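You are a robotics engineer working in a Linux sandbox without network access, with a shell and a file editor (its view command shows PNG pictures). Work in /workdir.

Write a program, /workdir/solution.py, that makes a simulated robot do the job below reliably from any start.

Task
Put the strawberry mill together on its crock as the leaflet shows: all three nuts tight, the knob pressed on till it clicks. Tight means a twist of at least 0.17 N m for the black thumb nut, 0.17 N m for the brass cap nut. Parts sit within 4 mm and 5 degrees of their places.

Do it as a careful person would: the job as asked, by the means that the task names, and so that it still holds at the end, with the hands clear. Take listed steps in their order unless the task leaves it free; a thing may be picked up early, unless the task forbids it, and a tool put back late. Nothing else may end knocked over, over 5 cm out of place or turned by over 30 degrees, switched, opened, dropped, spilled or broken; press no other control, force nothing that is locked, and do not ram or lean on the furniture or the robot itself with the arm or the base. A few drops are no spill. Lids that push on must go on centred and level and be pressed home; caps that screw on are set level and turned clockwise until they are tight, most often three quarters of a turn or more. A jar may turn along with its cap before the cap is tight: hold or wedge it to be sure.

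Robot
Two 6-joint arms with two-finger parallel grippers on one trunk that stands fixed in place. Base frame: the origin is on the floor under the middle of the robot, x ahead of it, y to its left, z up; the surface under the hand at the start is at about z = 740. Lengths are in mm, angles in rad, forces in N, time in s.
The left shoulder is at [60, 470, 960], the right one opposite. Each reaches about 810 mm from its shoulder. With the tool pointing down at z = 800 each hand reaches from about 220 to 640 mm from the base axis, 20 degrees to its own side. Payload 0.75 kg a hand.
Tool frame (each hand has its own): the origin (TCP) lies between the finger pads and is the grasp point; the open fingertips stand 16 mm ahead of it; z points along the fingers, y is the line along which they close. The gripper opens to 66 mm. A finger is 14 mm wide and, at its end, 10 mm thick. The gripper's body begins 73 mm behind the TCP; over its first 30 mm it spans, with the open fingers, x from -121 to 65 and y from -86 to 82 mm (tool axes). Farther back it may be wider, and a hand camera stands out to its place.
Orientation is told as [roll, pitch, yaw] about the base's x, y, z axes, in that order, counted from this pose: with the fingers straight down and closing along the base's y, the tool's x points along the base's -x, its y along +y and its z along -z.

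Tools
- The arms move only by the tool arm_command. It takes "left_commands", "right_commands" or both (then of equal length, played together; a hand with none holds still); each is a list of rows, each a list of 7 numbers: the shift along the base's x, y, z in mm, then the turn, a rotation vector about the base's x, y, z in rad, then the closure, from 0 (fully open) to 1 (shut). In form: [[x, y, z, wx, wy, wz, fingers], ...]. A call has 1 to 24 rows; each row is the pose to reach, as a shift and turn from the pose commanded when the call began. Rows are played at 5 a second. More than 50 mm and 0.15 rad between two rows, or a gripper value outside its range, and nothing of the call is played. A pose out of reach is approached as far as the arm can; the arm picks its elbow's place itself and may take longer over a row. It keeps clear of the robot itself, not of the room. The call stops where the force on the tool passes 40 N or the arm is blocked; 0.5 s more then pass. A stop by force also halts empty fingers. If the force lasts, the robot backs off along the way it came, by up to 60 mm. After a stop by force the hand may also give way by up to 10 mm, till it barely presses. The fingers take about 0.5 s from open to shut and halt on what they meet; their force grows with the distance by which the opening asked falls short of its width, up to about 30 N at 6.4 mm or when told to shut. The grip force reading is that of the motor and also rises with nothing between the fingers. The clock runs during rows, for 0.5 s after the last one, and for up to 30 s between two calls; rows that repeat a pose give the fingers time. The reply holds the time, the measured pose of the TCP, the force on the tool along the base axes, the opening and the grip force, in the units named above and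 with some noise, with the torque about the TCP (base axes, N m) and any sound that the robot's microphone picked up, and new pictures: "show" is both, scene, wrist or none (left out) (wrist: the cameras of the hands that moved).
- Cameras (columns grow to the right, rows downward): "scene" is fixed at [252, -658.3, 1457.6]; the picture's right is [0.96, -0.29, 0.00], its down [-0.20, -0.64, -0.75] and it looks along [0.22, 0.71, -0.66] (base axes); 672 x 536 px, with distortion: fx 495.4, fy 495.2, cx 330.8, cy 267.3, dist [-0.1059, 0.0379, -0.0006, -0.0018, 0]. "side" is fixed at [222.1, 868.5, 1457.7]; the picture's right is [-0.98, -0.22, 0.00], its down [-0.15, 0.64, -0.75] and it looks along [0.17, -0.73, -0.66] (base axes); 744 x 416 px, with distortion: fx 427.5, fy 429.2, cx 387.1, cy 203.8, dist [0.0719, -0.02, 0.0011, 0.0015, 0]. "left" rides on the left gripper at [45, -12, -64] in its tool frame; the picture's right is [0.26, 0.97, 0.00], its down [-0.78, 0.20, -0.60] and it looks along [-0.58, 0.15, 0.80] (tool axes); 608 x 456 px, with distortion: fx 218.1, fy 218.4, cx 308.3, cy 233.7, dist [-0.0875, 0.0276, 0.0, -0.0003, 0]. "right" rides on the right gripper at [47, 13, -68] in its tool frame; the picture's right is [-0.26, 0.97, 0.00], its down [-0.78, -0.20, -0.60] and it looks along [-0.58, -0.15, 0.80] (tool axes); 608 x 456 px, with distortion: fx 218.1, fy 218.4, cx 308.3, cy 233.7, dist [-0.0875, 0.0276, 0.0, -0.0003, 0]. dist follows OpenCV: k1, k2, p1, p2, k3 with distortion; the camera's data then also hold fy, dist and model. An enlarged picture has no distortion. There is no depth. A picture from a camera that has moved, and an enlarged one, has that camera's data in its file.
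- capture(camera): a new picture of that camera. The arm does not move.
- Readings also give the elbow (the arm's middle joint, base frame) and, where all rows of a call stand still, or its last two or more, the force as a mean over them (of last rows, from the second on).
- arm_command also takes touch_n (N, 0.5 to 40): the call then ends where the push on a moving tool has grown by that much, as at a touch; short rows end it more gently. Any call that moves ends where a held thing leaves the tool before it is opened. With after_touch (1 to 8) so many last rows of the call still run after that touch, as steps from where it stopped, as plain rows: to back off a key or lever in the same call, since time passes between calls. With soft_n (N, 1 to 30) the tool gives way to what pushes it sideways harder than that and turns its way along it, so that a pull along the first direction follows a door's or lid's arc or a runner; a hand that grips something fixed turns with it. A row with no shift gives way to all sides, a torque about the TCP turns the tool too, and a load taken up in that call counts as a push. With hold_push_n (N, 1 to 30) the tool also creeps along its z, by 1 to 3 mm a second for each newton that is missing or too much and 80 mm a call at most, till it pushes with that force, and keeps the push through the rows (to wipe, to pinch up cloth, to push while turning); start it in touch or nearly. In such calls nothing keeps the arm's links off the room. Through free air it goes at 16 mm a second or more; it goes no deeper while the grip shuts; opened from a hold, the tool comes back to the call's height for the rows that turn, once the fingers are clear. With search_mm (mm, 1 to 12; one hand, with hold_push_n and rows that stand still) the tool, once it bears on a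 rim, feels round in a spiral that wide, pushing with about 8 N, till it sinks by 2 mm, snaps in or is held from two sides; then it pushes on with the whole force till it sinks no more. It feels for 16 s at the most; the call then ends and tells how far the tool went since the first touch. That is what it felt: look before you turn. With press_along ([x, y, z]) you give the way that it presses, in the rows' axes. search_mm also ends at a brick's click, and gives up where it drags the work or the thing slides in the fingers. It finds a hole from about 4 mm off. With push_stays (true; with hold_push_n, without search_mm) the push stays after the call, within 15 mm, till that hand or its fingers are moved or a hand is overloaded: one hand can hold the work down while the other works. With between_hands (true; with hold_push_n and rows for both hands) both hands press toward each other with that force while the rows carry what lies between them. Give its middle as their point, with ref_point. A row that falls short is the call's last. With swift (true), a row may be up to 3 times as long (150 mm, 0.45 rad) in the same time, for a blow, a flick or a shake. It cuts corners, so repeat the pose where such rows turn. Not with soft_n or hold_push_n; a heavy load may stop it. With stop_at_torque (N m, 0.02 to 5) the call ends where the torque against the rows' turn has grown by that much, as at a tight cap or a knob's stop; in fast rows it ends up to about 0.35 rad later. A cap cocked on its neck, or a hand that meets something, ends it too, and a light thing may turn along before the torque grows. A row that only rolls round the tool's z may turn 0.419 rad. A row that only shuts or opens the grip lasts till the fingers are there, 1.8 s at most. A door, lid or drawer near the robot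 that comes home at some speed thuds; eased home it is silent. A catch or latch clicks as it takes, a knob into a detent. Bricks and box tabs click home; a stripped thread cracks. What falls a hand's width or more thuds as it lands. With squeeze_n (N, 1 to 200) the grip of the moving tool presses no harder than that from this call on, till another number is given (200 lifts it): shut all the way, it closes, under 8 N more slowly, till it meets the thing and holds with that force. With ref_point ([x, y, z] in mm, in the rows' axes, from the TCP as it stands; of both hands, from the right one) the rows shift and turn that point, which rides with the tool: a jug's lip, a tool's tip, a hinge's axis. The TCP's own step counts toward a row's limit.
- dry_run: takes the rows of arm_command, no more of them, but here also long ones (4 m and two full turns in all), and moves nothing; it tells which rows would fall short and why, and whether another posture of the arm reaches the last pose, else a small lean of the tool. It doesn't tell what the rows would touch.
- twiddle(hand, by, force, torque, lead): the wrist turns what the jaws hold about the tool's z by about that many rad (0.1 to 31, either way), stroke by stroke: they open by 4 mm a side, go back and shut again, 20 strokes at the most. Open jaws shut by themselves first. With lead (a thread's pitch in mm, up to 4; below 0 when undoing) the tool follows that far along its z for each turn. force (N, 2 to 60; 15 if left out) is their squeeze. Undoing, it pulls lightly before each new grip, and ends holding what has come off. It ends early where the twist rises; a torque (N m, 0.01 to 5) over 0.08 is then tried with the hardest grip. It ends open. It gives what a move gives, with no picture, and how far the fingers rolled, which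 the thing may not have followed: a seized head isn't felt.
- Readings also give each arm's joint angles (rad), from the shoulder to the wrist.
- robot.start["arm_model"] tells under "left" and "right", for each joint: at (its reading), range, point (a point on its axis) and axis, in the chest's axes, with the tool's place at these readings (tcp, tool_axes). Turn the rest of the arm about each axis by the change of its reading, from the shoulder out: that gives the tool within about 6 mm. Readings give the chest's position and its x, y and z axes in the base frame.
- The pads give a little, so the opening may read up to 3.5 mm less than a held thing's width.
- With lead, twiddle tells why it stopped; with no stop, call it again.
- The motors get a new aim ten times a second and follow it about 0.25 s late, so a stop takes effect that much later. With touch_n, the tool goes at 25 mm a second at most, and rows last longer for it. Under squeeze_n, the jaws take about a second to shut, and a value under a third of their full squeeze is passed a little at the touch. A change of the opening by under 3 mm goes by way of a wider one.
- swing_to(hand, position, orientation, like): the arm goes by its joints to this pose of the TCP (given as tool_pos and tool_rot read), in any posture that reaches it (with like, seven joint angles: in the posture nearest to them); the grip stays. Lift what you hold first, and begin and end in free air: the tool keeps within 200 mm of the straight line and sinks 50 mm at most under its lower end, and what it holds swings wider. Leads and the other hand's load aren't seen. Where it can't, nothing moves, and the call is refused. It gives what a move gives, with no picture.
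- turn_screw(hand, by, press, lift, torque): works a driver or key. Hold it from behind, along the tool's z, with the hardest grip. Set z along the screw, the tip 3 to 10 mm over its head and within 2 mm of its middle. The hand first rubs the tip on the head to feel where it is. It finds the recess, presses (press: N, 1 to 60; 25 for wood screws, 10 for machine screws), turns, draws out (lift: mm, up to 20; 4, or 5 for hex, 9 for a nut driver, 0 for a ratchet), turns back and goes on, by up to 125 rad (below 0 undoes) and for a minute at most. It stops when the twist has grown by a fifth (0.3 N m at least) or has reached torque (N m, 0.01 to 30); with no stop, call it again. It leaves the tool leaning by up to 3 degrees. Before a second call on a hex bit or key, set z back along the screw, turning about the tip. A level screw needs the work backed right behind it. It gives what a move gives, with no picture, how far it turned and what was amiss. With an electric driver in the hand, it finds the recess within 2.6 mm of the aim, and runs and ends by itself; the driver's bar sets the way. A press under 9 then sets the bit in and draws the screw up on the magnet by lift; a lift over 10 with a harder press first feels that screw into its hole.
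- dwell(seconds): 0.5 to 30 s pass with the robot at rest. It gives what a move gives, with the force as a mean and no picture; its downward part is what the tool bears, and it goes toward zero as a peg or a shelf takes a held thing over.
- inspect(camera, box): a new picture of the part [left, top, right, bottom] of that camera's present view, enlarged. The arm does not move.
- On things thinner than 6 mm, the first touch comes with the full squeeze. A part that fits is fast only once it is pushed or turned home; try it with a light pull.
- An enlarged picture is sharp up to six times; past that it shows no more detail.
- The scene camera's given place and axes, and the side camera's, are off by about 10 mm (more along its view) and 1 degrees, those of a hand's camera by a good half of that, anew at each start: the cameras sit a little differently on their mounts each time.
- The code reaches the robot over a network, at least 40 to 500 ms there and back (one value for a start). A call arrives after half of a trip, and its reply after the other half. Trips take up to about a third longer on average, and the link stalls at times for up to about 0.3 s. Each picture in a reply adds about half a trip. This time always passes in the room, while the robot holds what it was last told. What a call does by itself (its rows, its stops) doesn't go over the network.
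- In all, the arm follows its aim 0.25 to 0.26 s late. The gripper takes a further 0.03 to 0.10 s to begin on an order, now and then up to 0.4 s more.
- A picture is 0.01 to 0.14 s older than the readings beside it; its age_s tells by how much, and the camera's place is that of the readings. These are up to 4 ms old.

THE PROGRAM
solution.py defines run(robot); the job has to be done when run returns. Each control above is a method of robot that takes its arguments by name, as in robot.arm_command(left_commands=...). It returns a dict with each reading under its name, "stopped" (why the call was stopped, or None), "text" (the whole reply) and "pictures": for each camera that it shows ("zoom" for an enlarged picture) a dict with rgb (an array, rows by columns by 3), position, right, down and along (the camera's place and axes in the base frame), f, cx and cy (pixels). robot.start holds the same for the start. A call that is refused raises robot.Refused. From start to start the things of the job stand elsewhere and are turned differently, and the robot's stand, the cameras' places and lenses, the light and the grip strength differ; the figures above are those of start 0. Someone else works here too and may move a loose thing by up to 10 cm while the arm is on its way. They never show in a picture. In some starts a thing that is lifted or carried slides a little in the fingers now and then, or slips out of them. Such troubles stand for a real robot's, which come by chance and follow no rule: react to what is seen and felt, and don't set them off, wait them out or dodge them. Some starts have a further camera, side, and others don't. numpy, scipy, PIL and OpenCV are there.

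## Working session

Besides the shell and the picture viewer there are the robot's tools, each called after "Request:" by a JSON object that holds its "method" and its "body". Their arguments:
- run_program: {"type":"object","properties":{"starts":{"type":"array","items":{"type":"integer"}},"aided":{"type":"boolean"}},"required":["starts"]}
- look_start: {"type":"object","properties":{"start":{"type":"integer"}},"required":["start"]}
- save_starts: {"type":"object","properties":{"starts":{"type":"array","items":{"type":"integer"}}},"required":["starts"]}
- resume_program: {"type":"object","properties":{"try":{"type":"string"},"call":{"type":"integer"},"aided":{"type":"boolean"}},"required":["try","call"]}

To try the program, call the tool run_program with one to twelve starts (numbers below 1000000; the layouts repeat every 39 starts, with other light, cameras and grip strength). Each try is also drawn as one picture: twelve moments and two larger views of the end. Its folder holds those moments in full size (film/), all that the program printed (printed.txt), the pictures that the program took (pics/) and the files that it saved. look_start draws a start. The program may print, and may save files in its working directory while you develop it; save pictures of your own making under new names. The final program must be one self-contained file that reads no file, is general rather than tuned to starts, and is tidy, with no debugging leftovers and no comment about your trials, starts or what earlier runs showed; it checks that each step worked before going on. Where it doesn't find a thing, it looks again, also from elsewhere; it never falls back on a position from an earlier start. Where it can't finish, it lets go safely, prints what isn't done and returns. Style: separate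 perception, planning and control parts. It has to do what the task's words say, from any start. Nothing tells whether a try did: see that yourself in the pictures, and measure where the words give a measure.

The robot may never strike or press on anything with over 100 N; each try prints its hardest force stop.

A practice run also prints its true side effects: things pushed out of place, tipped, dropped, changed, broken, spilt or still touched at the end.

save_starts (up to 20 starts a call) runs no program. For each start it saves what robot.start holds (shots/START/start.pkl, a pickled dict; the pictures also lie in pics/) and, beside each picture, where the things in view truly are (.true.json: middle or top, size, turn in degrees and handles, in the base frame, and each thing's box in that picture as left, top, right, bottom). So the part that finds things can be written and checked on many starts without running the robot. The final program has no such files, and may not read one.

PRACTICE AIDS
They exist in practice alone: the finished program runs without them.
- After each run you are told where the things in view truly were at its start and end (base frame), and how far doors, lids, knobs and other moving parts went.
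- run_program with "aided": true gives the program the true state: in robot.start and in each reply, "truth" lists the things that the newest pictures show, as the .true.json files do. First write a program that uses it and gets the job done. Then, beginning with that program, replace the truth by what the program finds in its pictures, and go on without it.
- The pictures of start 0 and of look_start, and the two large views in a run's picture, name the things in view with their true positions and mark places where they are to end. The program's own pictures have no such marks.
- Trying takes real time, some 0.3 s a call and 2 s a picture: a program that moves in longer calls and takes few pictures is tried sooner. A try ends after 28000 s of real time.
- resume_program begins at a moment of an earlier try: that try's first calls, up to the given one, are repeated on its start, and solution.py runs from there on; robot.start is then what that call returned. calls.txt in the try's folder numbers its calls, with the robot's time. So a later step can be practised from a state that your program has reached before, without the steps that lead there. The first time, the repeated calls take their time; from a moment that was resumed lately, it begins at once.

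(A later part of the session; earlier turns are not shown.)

View /workdir/view/a.png

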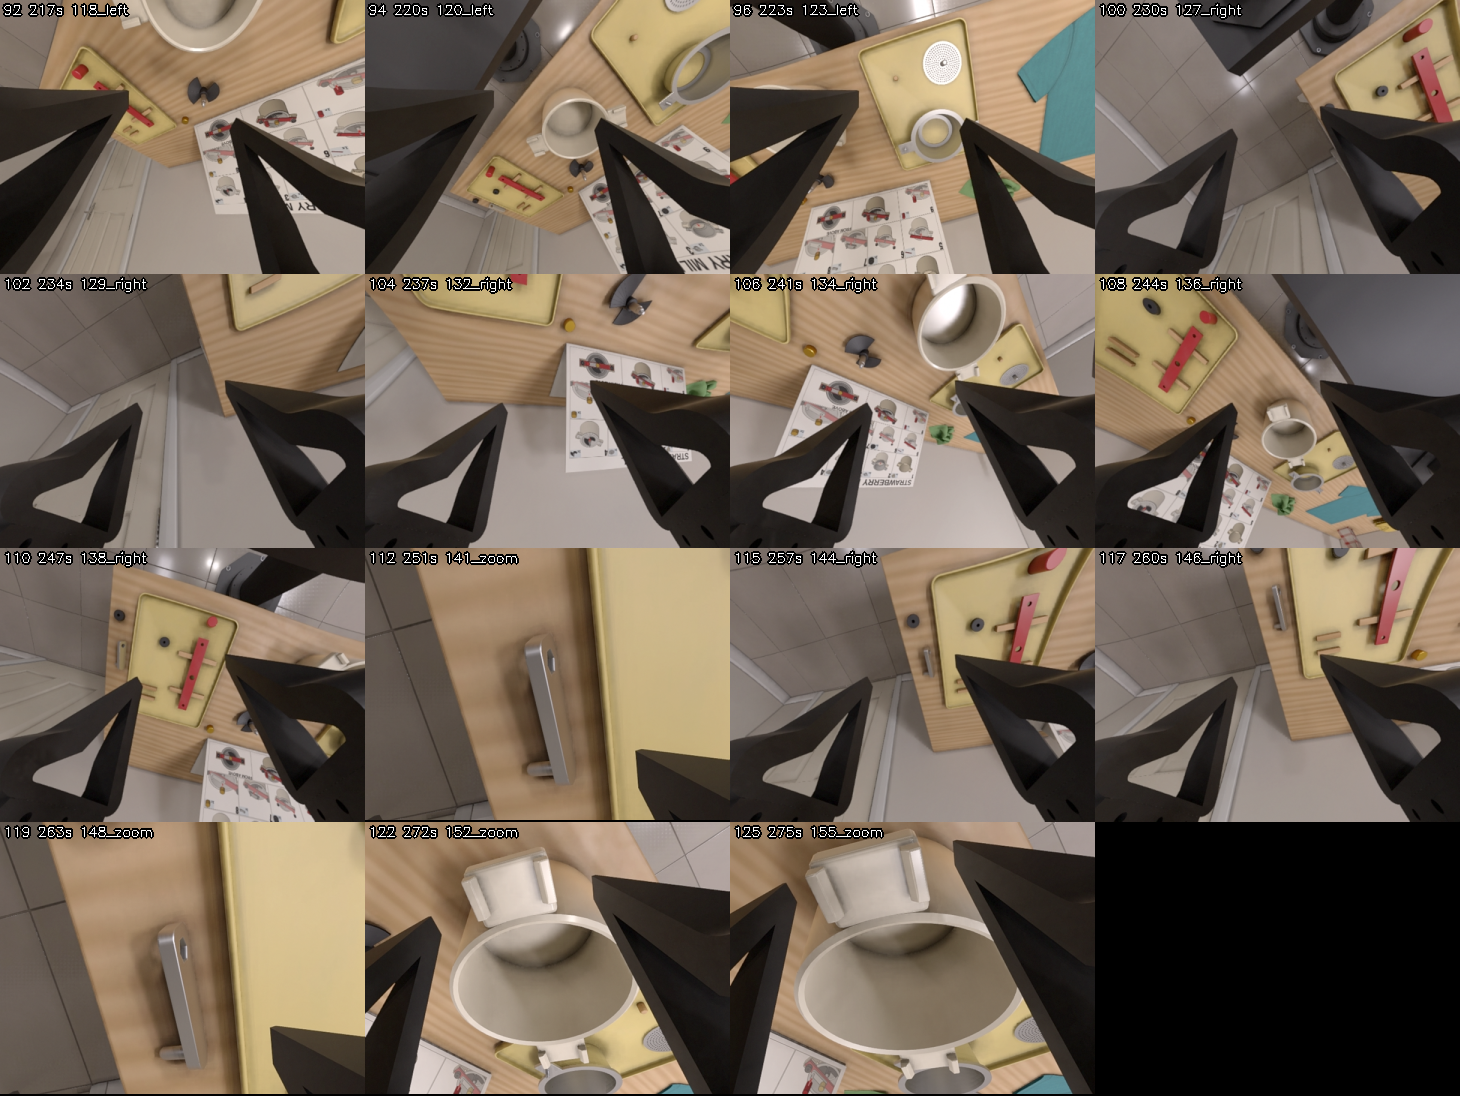

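View /workdir/runs/052_start37/film.png

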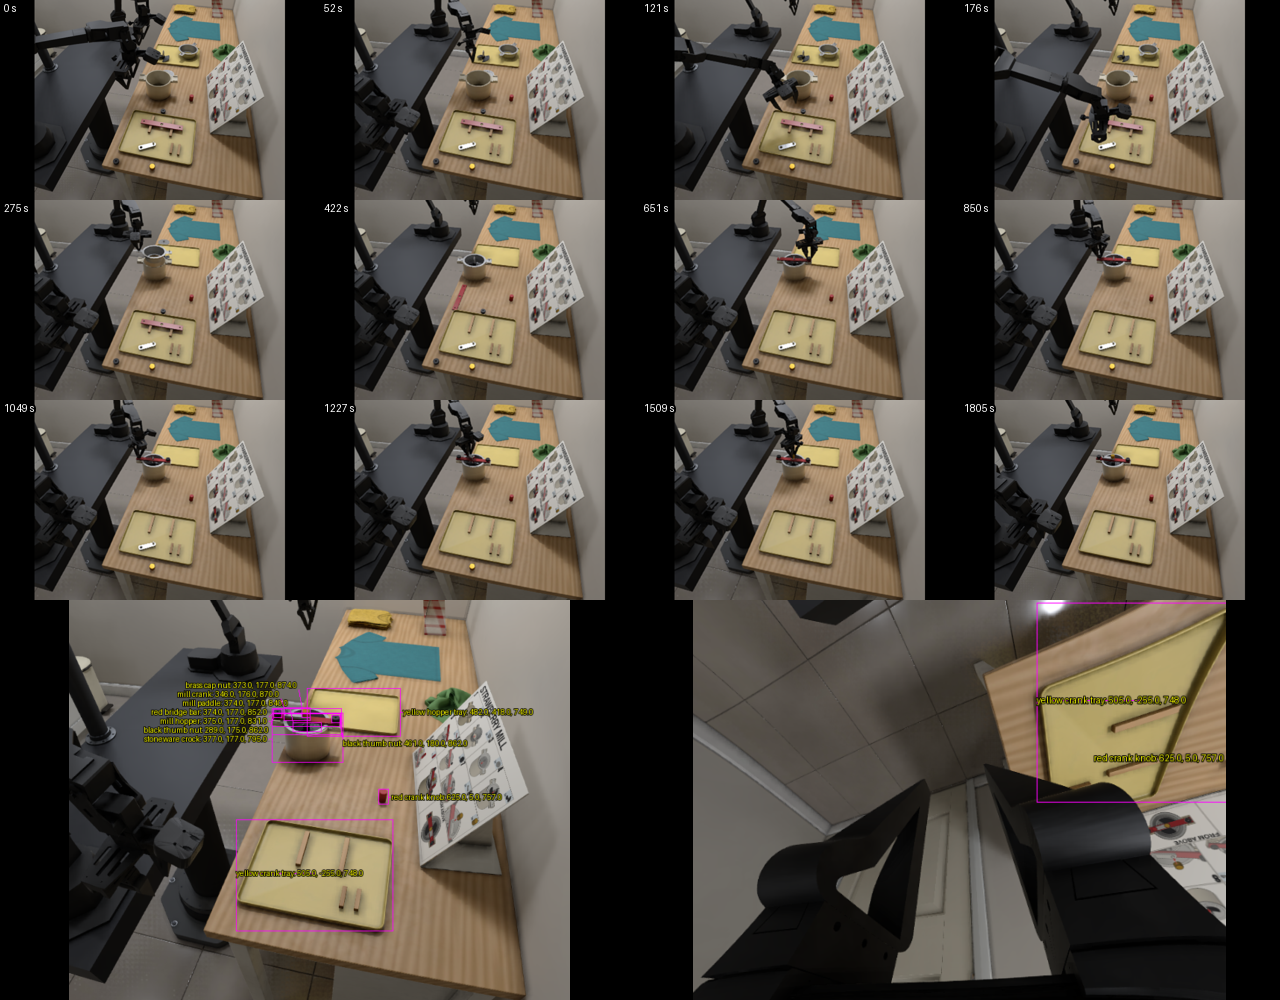

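```bash
cd /workdir; cat src/40_plan.py
```

```text
# =============================================================================
# Planning
# =============================================================================

TIP = 16.0              # how far the fingertips stand ahead of the TCP
FINGER_HALF = 7.0       # half a finger's width
FULL_GAP = 66.0
SET_DOWN_RISE = 25.0
HOVER = 45.0            # how far from a grasp the hand stops to look
CROCK_RADIUS = 69.0
UPRIGHT_REACH = 552.0   # how far from its shoulder an upright hand can work on the mill
SCREWS = ('nut', 'second nut', 'cap')
UPRIGHT = (*SCREWS, 'knob')     # the parts that only an upright hand can put on
ANY_LEAN = np.pi
AMPLE_ROOM, SCANT_ROOM = 7.0, 3.5   # between a finger and its surroundings
NUDGE = 18.0            # how far a part is slid in one go


class World:
    """Where everything stands."""

    def __init__(self):
        self.things = {}    # name -> Body; a held part is not among them
        self.table = None   # the edges of the table top, as line equations
        self.clutter = np.zeros((0, 2))     # points where nothing is to be put down

    def put(self, name, frame):
        self.things[name] = Body(SHAPES[name], frame)

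    def frame(self, name):
        return self.things[name].frame

    def others(self, *names):
        return [body for name, body in self.things.items() if name not in names]

    def support(self, point):
        """The height of the table or the tray under a point."""
        return TABLE + TRAY_FLOOR * any(np.all(np.abs(carry(inverse(body.frame), point)[:2]) < TRAY_HALF)
                                        for name, body in self.things.items() if 'tray' in name)

    def grounded(self, name, frame):
        """A part's pose, lifted if it was measured to lie deeper than what bears it."""
        points = SHAPES[name].cloud(5.0)
        lowest = frame[2, 3] + np.min(points @ frame[2, :3]) - points[:, 2].min()
        return shifted(frame, max(self.support(frame[:3, 3]) - lowest, 0) * UP)

    def floor_plan(self, *without):
        """Everything but the trays' floors, seen from above, as a search tree."""
        clouds = {name: carry(b.frame, b.shape.cloud(5.0)) for name, b in self.things.items() if name not in without}
        return cKDTree(np.vstack([points[points[:, 2] > TABLE + TRAY_FLOOR + 4] if 'tray' in name else points
                                  for name, points in clouds.items()])[:, :2])

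    def move(self, names, move):
        for name in names:
            self.things[name] = self.things[name].moved(move)

    def clearance(self, cloud, without=(), most=20.0):
        """The least room left around some points, each with a radius."""
        points, radii = cloud[:, :3], cloud[:, 3]
        low, high, least = points.min(0), points.max(0), min(most, np.min(points[:, 2] - radii) - TABLE)
        for body in self.others(*without):
            tree = body.shape.surface()
            centre = carry(body.frame, (tree.mins + tree.maxes) / 2)
            if norm(centre - np.clip(centre, low, high)) < norm(tree.maxes - tree.mins) / 2 + most + radii.max():
                least = min(least, np.min(body.distances(points, most + radii.max()) - radii))
        return least


def box_cloud(low, high, spacing):
    axes = [np.linspace(a, b, int((b - a) / spacing) + 2) for a, b in zip(low, high)]
    points = np.stack(np.meshgrid(*axes), -1).reshape(-1, 3)
    return points[np.any((points == low) | (points == high), axis=1)]


def with_radius(points, radius):
    return np.c_[points, np.broadcast_to(radius, len(points))]


def finger_cloud(side):
    """The room that a finger takes up.  Its end is blunter than it looks."""
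    end, root = box_cloud((-FINGER_HALF, 0, -8), (FINGER_HALF, 10, TIP), 3), FINGERS[side].cloud(6.0)
    return np.vstack([with_radius(end * (1, side, 1), 0.0), with_radius(root[root[:, 2] <= -8], 2.0)])


FINGER_CLOUDS = {side: finger_cloud(side) for side in FINGERS}
PALM_CLOUD = with_radius(np.vstack([box_cloud((-26, -86, -105), (26, 86, -73), 10),
                                    box_cloud((-121, -25, -115), (-26, 25, -73), 10),
                                    box_cloud((26, -32, -105), (65, 32, -66), 10),
                                    box_cloud((-32, -32, -230), (32, 32, -105), 16)]), 5.0)


def placed(frame, cloud):
    return np.c_[carry(frame, cloud[:, :3]), cloud[:, 3]]


def hand_cloud(gap):
    return np.vstack([PALM_CLOUD] + [cloud + (0, side * gap / 2, 0, 0) for side, cloud in FINGER_CLOUDS.items()])


def sweep_cloud(opening, width):
    """The open hand, and the room that its fingertips pass through as they shut on a part."""
    return np.vstack([hand_cloud(opening)] + [cloud[cloud[:, 2] > 6] + (0, side * gap / 2, 0, 0)
                                              for gap in np.arange(width + 5, opening - 2, 8)
                                              for side, cloud in FINGER_CLOUDS.items()])


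def forearm_cloud(arm, joints):
    elbow, _, wrist = arm.chain.forward(joints)[2][2:5]
    return with_radius(wrist + np.outer(np.arange(0, 200, 25), unit(elbow - wrist)), 38.0)


def part_cloud(name):
    shape = SHAPES[name]
    return with_radius(shape.cloud(max(3.0, 5 * shape.spacing)), 0.0)


def pointing(yaw, lean, sway=0.0):
    """The tool's axes when it leans out along a compass direction, its camera on the inner side."""
    return about_z(yaw) @ turn([sway, -lean, 0]) @ FINGERS_DOWN


class Grasp:
    """A way to hold a part: the tool's pose in the part's frame, and the part's width there."""

    def __init__(self, centre, yaw, lean, width, bite, cost=0.0, pad=2.5):
        axes = pointing(yaw, lean)
        lift = bite * (np.cos(lean) - 1) + (FINGER_HALF + 0.5) * abs(np.sin(lean)) - pad * np.sin(lean)
        self.tool = pose(np.array(centre) + max(lift, 0) * UP - axes @ (pad, 0, TIP - bite), axes)
        self.width, self.lean, self.cost = width, lean, cost + 2.0 * lean ** 2


def grasps_of(name):
    """The ways to hold a part that stands as it does in the mill."""
    around, both = np.arange(24) * 15 * DEG, (0, np.pi)
    leans = np.array([0, 12, 24, 35, 43, 50]) * DEG
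    either = np.array([0, 12, 24, 35, 45, -12, -24]) * DEG
    if name == 'crock':
        return [Grasp((k * 91, 0, 102), yaw, lean, 43.8, 9) for k in (1, -1) for yaw in both for lean in either]
    if name == 'hopper':
        return [Grasp((k * STUD_X, 0, 54.4), yaw + np.pi / 2, lean, 5.8, 5)
                for k in (1, -1) for yaw in both for lean in either]
    if name == 'bar':
        return [Grasp((x, 0, 3), yaw, lean, 26, bite, 0.1 / bite + abs(x) / 16)
                for x in (0, 24, -24) for yaw in both for lean in either for bite in (6, 2)]
    if name == 'crank':
        return ([Grasp((26, 0, 4.5), yaw, lean, 20.2, 3) for yaw in both for lean in either]
                + [Grasp((CRANK_ARM, 0, 17), yaw, lean, 8, 6, 2.5, 0) for yaw in around for lean in leans])
    height, width, bite = dict(sieve=(12, 11, 7), paddle=(42, 12, 10), nut=(9.5, 25, 4), cap=(11, 23, 5),
                               knob=(22, 22, 10))[name.split()[-1]]
    return [Grasp((0, 0, height), yaw, lean, width, bite, pad=2.5 * np.sin(lean)) for yaw in around for lean in leans]


CRANK_HOLD = Grasp((53, 0, 5.8), np.pi, 80 * DEG, 18.6, 6)


def strain(arm, joints):
    """How awkward a posture is."""
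    wrist = carry(arm.chain.forward(joints)[0], WRIST)
    return (max(0.0, norm(wrist - arm.shoulder) - 540) ** 2 / 4000 + 0.5 * joints[3] ** 2
            + 0.05 * joints[5] ** 2 + 3 * max(0.0, 0.7 - abs(joints[4])) ** 2 + 12 * max(0.0, joints[1] - 1.1))


class Station:
    """A pose at which an arm can open or shut its fingers on a part."""

    def __init__(self, arm, tool, above, opening, room, cost):
        self.arm, self.tool, self.above, self.opening = arm, tool, above, opening
        self.room, self.cost = room, cost   # room is what the fingers have to spare beside them


class Transfer:
    """A part's way in one hand from where it is to a goal."""

    def __init__(self, name, grasp, pick, place, goal):
        self.name, self.grasp, self.pick, self.place, self.goal = name, grasp, pick, place, goal
        self.arm, self.cost = pick.arm, grasp.cost + pick.cost + place.cost


def within_reach(arm, tool, allowance=10):
    return norm(carry(tool, WRIST) - arm.shoulder) < ARM_STRETCH + allowance


def leg(arm, start, end):
    """Joint waypoints from one posture to another.  As far as it can, the wrist keeps a held part level."""
    if not arm.held:
        return [end]
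    plain = np.linspace(start, end, int(np.abs(end - start).max() / 0.15) + 2)
    tools = [arm.chain.forward(joints)[0] for joints in plain]
    ups = [tool[:3, :3] @ arm.grip[:3, 2] for tool in tools]
    fixes = [turn_of(turn_between(up, wanted)) for up, wanted in zip(ups, np.linspace(ups[0], ups[-1], len(ups)))]
    for share in (1, 0.8, 0.6, 0.4) if max(map(norm, fixes)) > 2 * DEG else ():
        path = [start]
        for tool, fix, step in zip(tools[1:], fixes[1:], np.diff(plain, axis=0)):
            joints = arm.chain.solve(turned_about(tool, carry(tool, WRIST), turn(share * fix)), path[-1] + step)
            if (joints is None or joints[4] < 0.1 or not arm.chain.allows(joints)
                    or np.abs(joints - path[-1]).max() > 0.6):
                break
            path.append(joints)
        else:
            return path[1:]
    return [end]


class Planner:
    """Chooses grasps, places and ways through the room."""

    def __init__(self, world, arms):
        self.world, self.arms = world, arms
        self.shunned = []   # the parts' names and the stations at which picking them went wrong

    def station(self, arm, name, frame, grasp, rise=None, without=()):
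        """Check a grasp on a part at frame.  The hand comes along its fingers, or straight down from rise."""
        frame = self.world.grounded(name, frame)
        tool = frame @ grasp.tool
        above = tool @ pose((0, 0, -HOVER)) if rise is None else shifted(tool, rise * UP)
        if rise is not None and not within_reach(arm, above, -5):
            return None
        postures = []
        for stop in (tool, above, shifted(tool, 25 * UP)):
            postures.append(arm.calibration.joints_for(stop))
            if postures[-1] is None:
                return None
        if self.world.clearance(forearm_cloud(arm, postures[0]), [name]) < 5:
            return None
        best, part = None, Body(SHAPES[name], frame)
        for extra in (22, 14, 8, 5):
            opening = min(grasp.width + extra, FULL_GAP)
            hand, cloud = placed(tool, hand_cloud(opening)), placed(tool, sweep_cloud(opening, grasp.width))
            if (np.min(part.distances(hand[:, :3], 12) - hand[:, 3]) < 0.3
                    or self.world.clearance(cloud, [name, *without], 5) < 0.3
                    or self.world.clearance(placed(above, hand_cloud(opening)), [name, *without], 5) < 4):
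                continue
            room = self.world.clearance(cloud + (0, 0, 5, 0), [name, *without], AMPLE_ROOM)
            crowding = 0.12 * (AMPLE_ROOM - room) ** 2
            if best is None or crowding + (4 / extra) ** 2 < best.cost:
                best = Station(arm, tool, above, opening, room, crowding + (4 / extra) ** 2)
            if crowding < 0.05:
                break
        if best is not None:
            best.cost += max(strain(arm, joints) for joints in postures)
            best.cost += sum(n == name and s.arm is arm and norm(turn_of(inverse(s.tool) @ tool)) < 20 * DEG
                             and norm(s.tool[:3, 3] - tool[:3, 3]) < 30 for n, s in self.shunned)
        return best

    def transfer(self, name, start, goals, rise, lean=ANY_LEAN, limit=np.inf, arms=None):
        """The best way to bring a part from start to one of the goals in one go, or None."""
        best, cloud = None, placed(start, part_cloud(name))
        if any(self.world.clearance(cloud + (0, 0, up, 0), [name], 3) < 2 for up in (40, 70, 100)):
            return None
        for arm in arms or self.arms:
            places = {}
            for grasp in sorted((g for g in grasps_of(name) if abs(g.lean) <= lean), key=lambda g: g.cost):
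                if grasp.cost > limit:
                    break
                if not any(within_reach(arm, goal @ grasp.tool) for goal in goals):
                    continue
                pick = self.station(arm, name, start, grasp)
                for goal in goals if pick and grasp.cost + pick.cost < limit else ():
                    key = np.round(goal @ grasp.tool + 1e-4, 2).tobytes()
                    if key not in places:
                        places[key] = self.station(arm, name, goal, grasp, rise)
                    if places[key] and grasp.cost + pick.cost + places[key].cost < limit:
                        best = Transfer(name, grasp, pick, places[key], goal)
                        limit = best.cost - 0.02
        return best

    def finger_room(self, name):
        """The room for the fingers in the best grasp on a part, up to what will do; below 0 if there is no grasp."""
        frame, best = self.world.frame(name), -1.0
        for grasp, arm in itertools.product(sorted(grasps_of(name), key=lambda g: g.cost), self.arms):
            station = within_reach(arm, frame @ grasp.tool) and self.station(arm, name, frame, grasp)
            best = max(best, station.room) if station else best
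            if best >= SCANT_ROOM:
                break
        return best

    def way_out(self, name):
        """How the shut fingertips can slide a low round part towards the open, or None."""
        world, frame = self.world, self.world.frame(name)
        if name not in SCREWS or frame[2, 3] > TABLE + 10 or tilt_of(frame) > 5 * DEG:
            return None
        ways = np.array([heading(angle) for angle in np.arange(36) * 10 * DEG])
        rooms = world.floor_plan(name).query(frame[:2, 3] + ways[:, None, :2] * np.arange(0, 40, 3.0)[:, None])[0]
        scores = np.minimum(rooms, 40).mean(1) * (rooms.min(1) > min(rooms[0, 0], 15) - 0.7)
        if scores.max() < rooms[0, 0] + 2:
            return None
        way, top, best = NUDGE * ways[scores.argmax()], SHAPES[name].edges[:, 2].max(), None
        for lean, yaw, arm in itertools.product(np.arange(0, 50, 8) * DEG, np.arange(12) * 30 * DEG, self.arms):
            behind = -3 * bool(lean) * unit(way) @ frame[:3, :3]
            grasp = Grasp(behind + (top + 2) * UP, yaw, lean, 0, 0, pad=FINGER_HALF * bool(lean))
            tool = frame @ grasp.tool
            stops = tool @ pose((0, 0, -HOVER)), tool, shifted(tool, way)
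            postures = [arm.calibration.joints_for(stop) for stop in stops]
            if (all(joints is not None for joints in postures)
                    and all(world.clearance(placed(stop, hand_cloud(0)), [name], 4) > 3.5 for stop in stops)):
                cost = max(strain(arm, joints) for joints in postures) / 2
                station = Station(arm, tool, stops[0], 0, AMPLE_ROOM, cost)
< truncated lines 300-312 >
...arm.shoulder))

    def spots(self, name, arms, avoid):
        """Free places for a part, each in all its turns; first those that suit the arms and lie far from avoid."""
        world, footprint = self.world, part_cloud(name)[::7, :3]
        plan, avoid = cKDTree(np.vstack([world.floor_plan(name).data, world.clutter])), cKDTree(np.array(avoid)[:, :2])
        grid = np.stack(np.meshgrid(np.arange(200, 700, 10), np.arange(-600, 600, 10), TABLE), -1).reshape(-1, 3)
        grid = grid[(inside(world.table, grid) > 35) & (plan.query(grid[:, :2])[0] > 28)]
        away = avoid.query(grid[:, :2])[0] - np.linalg.norm(footprint[:, :2], axis=1).max()
        cost = 1.5 * np.maximum(160 - away, 0) + np.maximum(50 - plan.query(grid[:, :2])[0], 0)
        for arm, weight in arms:
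            distance = np.linalg.norm((grid - arm.shoulder)[:, :2], axis=1)
            cost = cost + weight * np.maximum(distance - 530, 0) + np.maximum(300 - distance, 0) + 0.02 * distance
        found = []
        for point in grid[away > 90][np.argsort(cost[away > 90])]:
            if all(norm(point - other) > 35 for other in found):
                frames = [standing(*point[:2], world.support(point), yaw) for yaw in np.arange(12) * 30 * DEG]
                frames = [f for f in frames if plan.query(carry(f, footprint)[:, :2])[0].min() > 15
                          and inside(world.table, carry(f, footprint)).min() > 15]
                if frames:
                    found.append(point)
                    yield frames

    def relay(self, name, goals, rise, lean, limit=np.inf):
        """The first leg of the best way to bring a part to a goal by way of a free spot, or None.

        The first leg is the less delicate one, so its cost counts half.
        """
        start, best = self.world.frame(name), None
        giver, taker = self.nearest(start[:3, 3]), self.nearest(goals[0][:3, 3])
        weights = [(giver, 1), (taker, 1 if lean == ANY_LEAN else 3)]
        spots = self.spots(name, weights, [self.world.frame('crock')[:3, 3]])
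        spots = (frames for frames in spots if norm(frames[0][:3, 3] - start[:3, 3]) > 30)
        for count, frames in enumerate(itertools.islice(spots, 10)):
            for choice in [[frame] for frame in frames] if name in ('bar', 'crank') else [frames]:
                second = self.transfer(name, choice[0], goals, rise, lean, limit, [taker])
                first = second and self.transfer(name, start, choice, SET_DOWN_RISE, limit=2 * (limit - second.cost))
                if first:
                    best, limit = first, first.cost / 2 + second.cost - 0.1
            if best and (count > 1 or limit < 1.5):
                break
        return best

    def next_leg(self, name, goals, rise, lean):
        """The transfer that takes a part to one of the goals, or else to a spot from where that is easier."""
        if self.finger_room(name) < 0:
            return None
        start = self.world.frame(name)
        direct = self.transfer(name, start, goals, rise, lean, 8.0)
        if direct and direct.cost < 2.4:
            return direct
        return (self.relay(name, goals, rise, lean, direct.cost - 0.4 if direct else np.inf) or direct
                or lean and self.transfer(name, start, goals, rise) or self.relay(name, goals, rise, ANY_LEAN))

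    def aside(self, name, taker, avoid):
        """The best way to move a part away from some points, to where an arm can take it later; or None."""
        if self.finger_room(name) < 0:
            return None
        start, best = self.world.frame(name), None
        spots = self.spots(name, [(self.nearest(start[:3, 3]), 1), (taker, 2)], avoid)
        for frames in itertools.islice(spots, 10):
            best = self.transfer(name, start, frames, SET_DOWN_RISE, limit=best.cost - 1 if best else np.inf) or best
            if best and best.cost < 2.4:
                break
        return best

    def resting_place(self, arm, avoid):
        """Where an arm can put down what it holds, and how far it may open there; at worst straight below."""
        grasp = copy.copy(grasps_of(arm.held)[0])
        grasp.tool, grasp.width = inverse(arm.grip), arm.gap + 1
        for frames in itertools.islice(self.spots(arm.held, [(arm, 3)], avoid), 30):
            places = [(frame, self.station(arm, arm.held, frame, grasp, SET_DOWN_RISE)) for frame in frames]
            places = [(station.cost + norm(turn_of(station.tool @ inverse(arm.tool))), frame, station.opening)
                      for frame, station in places if station]
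            if places:
                return min(places, key=lambda place: place[0])[1:]
        return shifted(arm.load, -35 * UP), arm.gap + 10

    def awkwardness(self, places, yaws, steps):
        """How ill a crock at these places and turns suits the screwing that is still to be done."""
        shoulders = np.array([arm.shoulder[:2] for arm in self.arms])

        def reach(points):
            distance = np.linalg.norm(points[..., None, :] - shoulders, axis=-1).min(-1)
            return (np.maximum(distance - 490, 0) / 50) ** 2 + 0.5 * np.maximum(distance - UPRIGHT_REACH, 0)

        cost = reach(places) + 0 * yaws
        for name, side in (('nut', 1), ('second nut', -1)):
            if name in steps:
                stud = reach(places + side * STUD_X * np.stack([np.cos(yaws), np.sin(yaws)], -1))
                cost = cost + (stud if name == steps[0] else np.minimum(stud, 4))
        if 'cap' in steps:
            holder = shoulders[np.linalg.norm(places[..., None, :] - shoulders, axis=-1).argmax(-1)] - places
            off_bar = np.abs(wrap(np.arctan2(holder[..., 1], holder[..., 0]) - yaws, np.pi))
            cost = cost + (np.maximum(50 * DEG - off_bar, 0) / (20 * DEG)) ** 2
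            cost = cost + (np.maximum(np.abs(np.linalg.norm(holder, axis=-1) - 690) - 80, 0) / 40) ** 2
        return cost

    def workplace(self, steps, mill, clear_of=None):
        """The best pose to drag the crock to, with the parts in its way; None if it stands well enough.

        With clear_of, what counts most is that a hand can get at that part.
        """
        world, start = self.world, self.world.frame('crock')
        here, yaws = start[:2, 3], yaw_of(start) + np.arange(-9, 9) * 10 * DEG
        small = [name for name in world.things if name.split()[-1] in LOOKS and name not in mill + ['hopper', 'bar']]
        grid = np.stack(np.meshgrid(np.arange(250, 620, 8.0), np.arange(-300, 300, 8.0)), -1).reshape(-1, 2)
        grid = np.vstack([here, grid[inside(world.table, grid) > 78]])
        ways = here + (grid - here)[:, None] * np.linspace(0, 1, 12)[:, None]
        room = world.floor_plan(*mill, *small).query(ways)[0]
        free = room.min(1) >= min(CROCK_RADIUS + 6, room[0, 0] - 1)
        cost = 0.002 * np.linalg.norm(grid - here, axis=1) + (np.maximum(95 - room[:, -1], 0) / 25) ** 2
        blocking = {}
        for name in small:
            gaps = cKDTree(placed(world.frame(name), part_cloud(name))[:, :2]).query(ways)[0]
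            struck = gaps.min(1) < min(CROCK_RADIUS + 15, gaps[0, 0] - 1)
            blocking[name] = struck | (gaps[:, -1] < min(125, gaps[0, 0] - 1))
            cost += blocking[name] * (0.8 + 2 * (gaps[0, 0] < 110))
            cost += 0.3 * (grid[:, 1] * world.frame(name)[1, 3] < 0) * (name in UPRIGHT)
        awkwardness = self.awkwardness(grid[:, None], yaws, steps)
        if clear_of:
            part = world.frame(clear_of)[:3, 3]
            approach = np.linspace(part, part + 130 * unit(self.nearest(part).shoulder - part), 8)[:, :2]
            cost += (np.maximum(210 - cKDTree(approach).query(grid)[0], 0) / 25) ** 2 + 50 * blocking.get(clear_of, 0)
            awkwardness = np.minimum(awkwardness, 6)
        cost = cost[:, None] + awkwardness + 0.3 * np.abs(yaws - yaw_of(start))
        k, j = np.unravel_index(np.argmin(np.where(free[:, None], cost, np.inf)), cost.shape)
        log('workplace', grid[k], yaws[j] / DEG, cost[k, j], 'now', cost[0, 9], self.awkwardness(grid[k], yaws[j], steps))  #dev
        if cost[0, 9] < cost[k, j] + 1:
            return None
        return standing(*grid[k], start[2, 3], yaws[j]), [name for name in small if blocking[name][k]]

    def drag(self, goal, mill):
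        """The hold that takes the crock farthest on its way to a pose, or None."""
        start = self.world.frame('crock')
        way, best = difference(start, goal, start[:3, 3]), None
        for arm, grasp in itertools.product(self.arms, grasps_of('crock')):
            pick = self.station(arm, 'crock', start, grasp, without=mill)
            for share in (1, 0.8, 0.6, 0.4) if pick else ():
                end = move_about(start[:3, 3], share * way) @ start
                place = self.station(arm, 'crock', end, grasp, without=mill)
                if place and arm.line(end @ grasp.tool, start @ grasp.tool):
                    plan = Transfer('crock', grasp, pick, place, end)
                    plan.cost += 8 * (1 - share) - unit(grasp.tool[:2, 3] @ start[:2, :2].T) @ way[:2] / 200
                    best = plan if best is None or plan.cost < best.cost else best
                    break
        return best

    def bar_hold(self):
        """The best grasp on the bar of the finished mill, with its station; or None."""
        grasps = [Grasp((x, 0, 3), yaw, lean * DEG, 26, 4)
                  for x in (36, -36) for yaw in (0, np.pi) for lean in (0, 12, 24)]
        holds = [(grasp, self.station(arm, 'bar', self.world.frame('bar'), grasp))
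                 for grasp in grasps for arm in self.arms]
        return min((hold for hold in holds if hold[1]), key=lambda hold: hold[0].cost + hold[1].cost, default=None)

    def crank_turn(self, arm, axis_frame):
        """The turn of the crank at which an arm can best hold it from the side."""
        shaft, bar = axis_frame[:3, 3], yaw_of(self.world.frame('bar'))
        towards = bearing(arm.shoulder - shaft)

        def cost(yaw):
            stops = [standing(*shaft, yaw) @ CRANK_HOLD.tool @ pose((0, 0, -back)) for back in (0, 100)]
            return (abs(wrap(yaw - towards)) + 4 * max(0.0, 55 * DEG - abs(wrap(yaw - bar, np.pi)))
                    + 10 * any(arm.calibration.joints_for(tool) is None for tool in stops))
        return min(towards + spaced(45 * DEG, 5 * DEG), key=cost)

    def route(self, arm, goal):
        """The legs of a way to a tool pose: up, across and down, no higher than need be.  None if there is none."""
        cloud = hand_cloud(arm.gap)
        if arm.held:
            cloud = np.vstack([cloud, placed(arm.grip, part_cloud(arm.held))])

        def room(joints):
            hand = placed(arm.calibration.tool(joints), cloud)
            return self.world.clearance(np.vstack([hand, forearm_cloud(arm, joints)]), most=16)

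        def passable(a, b, given, margin, growth):
            """Whether a leg keeps a margin; less will do near its ends, where only so much room is given."""
            span = difference(arm.calibration.tool(a), arm.calibration.tool(b), arm.calibration.tool(a)[:3, 3])
            length = norm(span[:3]) + 150 * np.abs(a - b).max()
            shares, path = np.linspace(0, 1, int(length / 18) + 2), np.array([a, *leg(arm, a, b)])
            for share in shares[np.argsort(np.abs(shares - 0.5))]:
                allowed = min(margin, given[0] + growth * share * length, given[1] + growth * (1 - share) * length)
                if room(interpolated(share, np.linspace(0, 1, len(path)), path)) < allowed - 1:
                    return False
            return True

        @functools.cache
        def raised(which, height, margin):
            """Joints over the start or the end; at full stretch the hand comes inward or leans out as it rises."""
            tool = arm.calibration.tool(ends[which])
            out = unit((tool[:3, 3] - arm.shoulder) * (1, 1, 0))
            for inward, lean in ((0, 0), (20, 0), (40, 0), (0, 0.15), (70, 0), (0, 0.3)):
                joints = arm.calibration.joints_for(pose(tool[:3, 3] + height * UP - inward * out,
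                                                         turn(lean * np.cross(out, UP)) @ tool[:3, :3]))
                if joints is not None and passable(ends[which], joints, (rooms[which], margin), margin, 0):
                    return joints
            return None

        ends = arm.joints, arm.calibration.joints_for(goal)
        if ends[1] is None:
            return None
        rooms = [room(joints) for joints in ends]
        heights = sorted(itertools.product((0, 25, 60, 100, 150, 200), repeat=2), key=sum)
        for (across, rising), (up, down) in itertools.product(((14, 14), (9, 2)), heights):
            first, last = raised(0, up, rising) if up else ends[0], raised(1, down, rising) if down else ends[1]
            if (first is not None and last is not None
                    and passable(first, last, (across if up else rooms[0], across if down else rooms[1]), across, 0.2)):
                corners = [ends[0]] + [first] * bool(up) + [last] * bool(down) + [ends[1]]
                return [leg(arm, a, b) for a, b in zip(corners, corners[1:])]
        return None

    def viewpoint(self, arm, point, distance=170.0, lean=10 * DEG, sway=0.0, roll=0.0):
        """A free tool pose from which the camera sees a point beyond the fingertips, or None."""
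        for back, extra in itertools.product((0, 40, 80), np.arange(0, 60, 5) * DEG):
            axes = pointing(bearing(point - arm.shoulder), lean + extra, sway) @ about_z(-roll)
            tool = pose(point - axes @ (-10, arm.calibration.mount[1, 3], distance + back), axes)
            if (arm.calibration.joints_for(tool) is not None
                    and self.world.clearance(placed(tool, hand_cloud(FULL_GAP))) > 15):
                return tool
        return None

    def vantage(self, arm, bodies, blockers):
        """A tool pose nearby from which the held part leaves the camera a good view of some bodies."""
        cloud = np.vstack([hand_cloud(arm.gap), placed(arm.grip, part_cloud(arm.held))])
        room, best = min(self.world.clearance(placed(arm.tool, cloud)), 10), (np.inf, arm.tool)
        for aside, count, up in ((0, 1, 0), (35, 8, 10), (65, 8, 30)):
            for way in np.arange(count) * 2 * np.pi / count:
                tool = shifted(arm.tool, aside * heading(way) + up * UP)
                if aside and (not arm.line(tool) or self.world.clearance(placed(tool, cloud)) < room):
                    continue
                held = [Body(SHAPES[arm.held], shifted(tool @ arm.grip, 4 * heading(k * np.pi / 2))) for k in range(4)]
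                blur = vagueness(arm.lens_at(tool), bodies, fingers_at(tool, arm.gap) + held + blockers)
                best = min(best, (blur + aside / 300, tool), key=lambda found: found[0])
            if best[0] < 0.9:
                break
        log('vantage', best[0], (best[1] - arm.tool)[:3, 3].round())  #dev
        return best[1]
```

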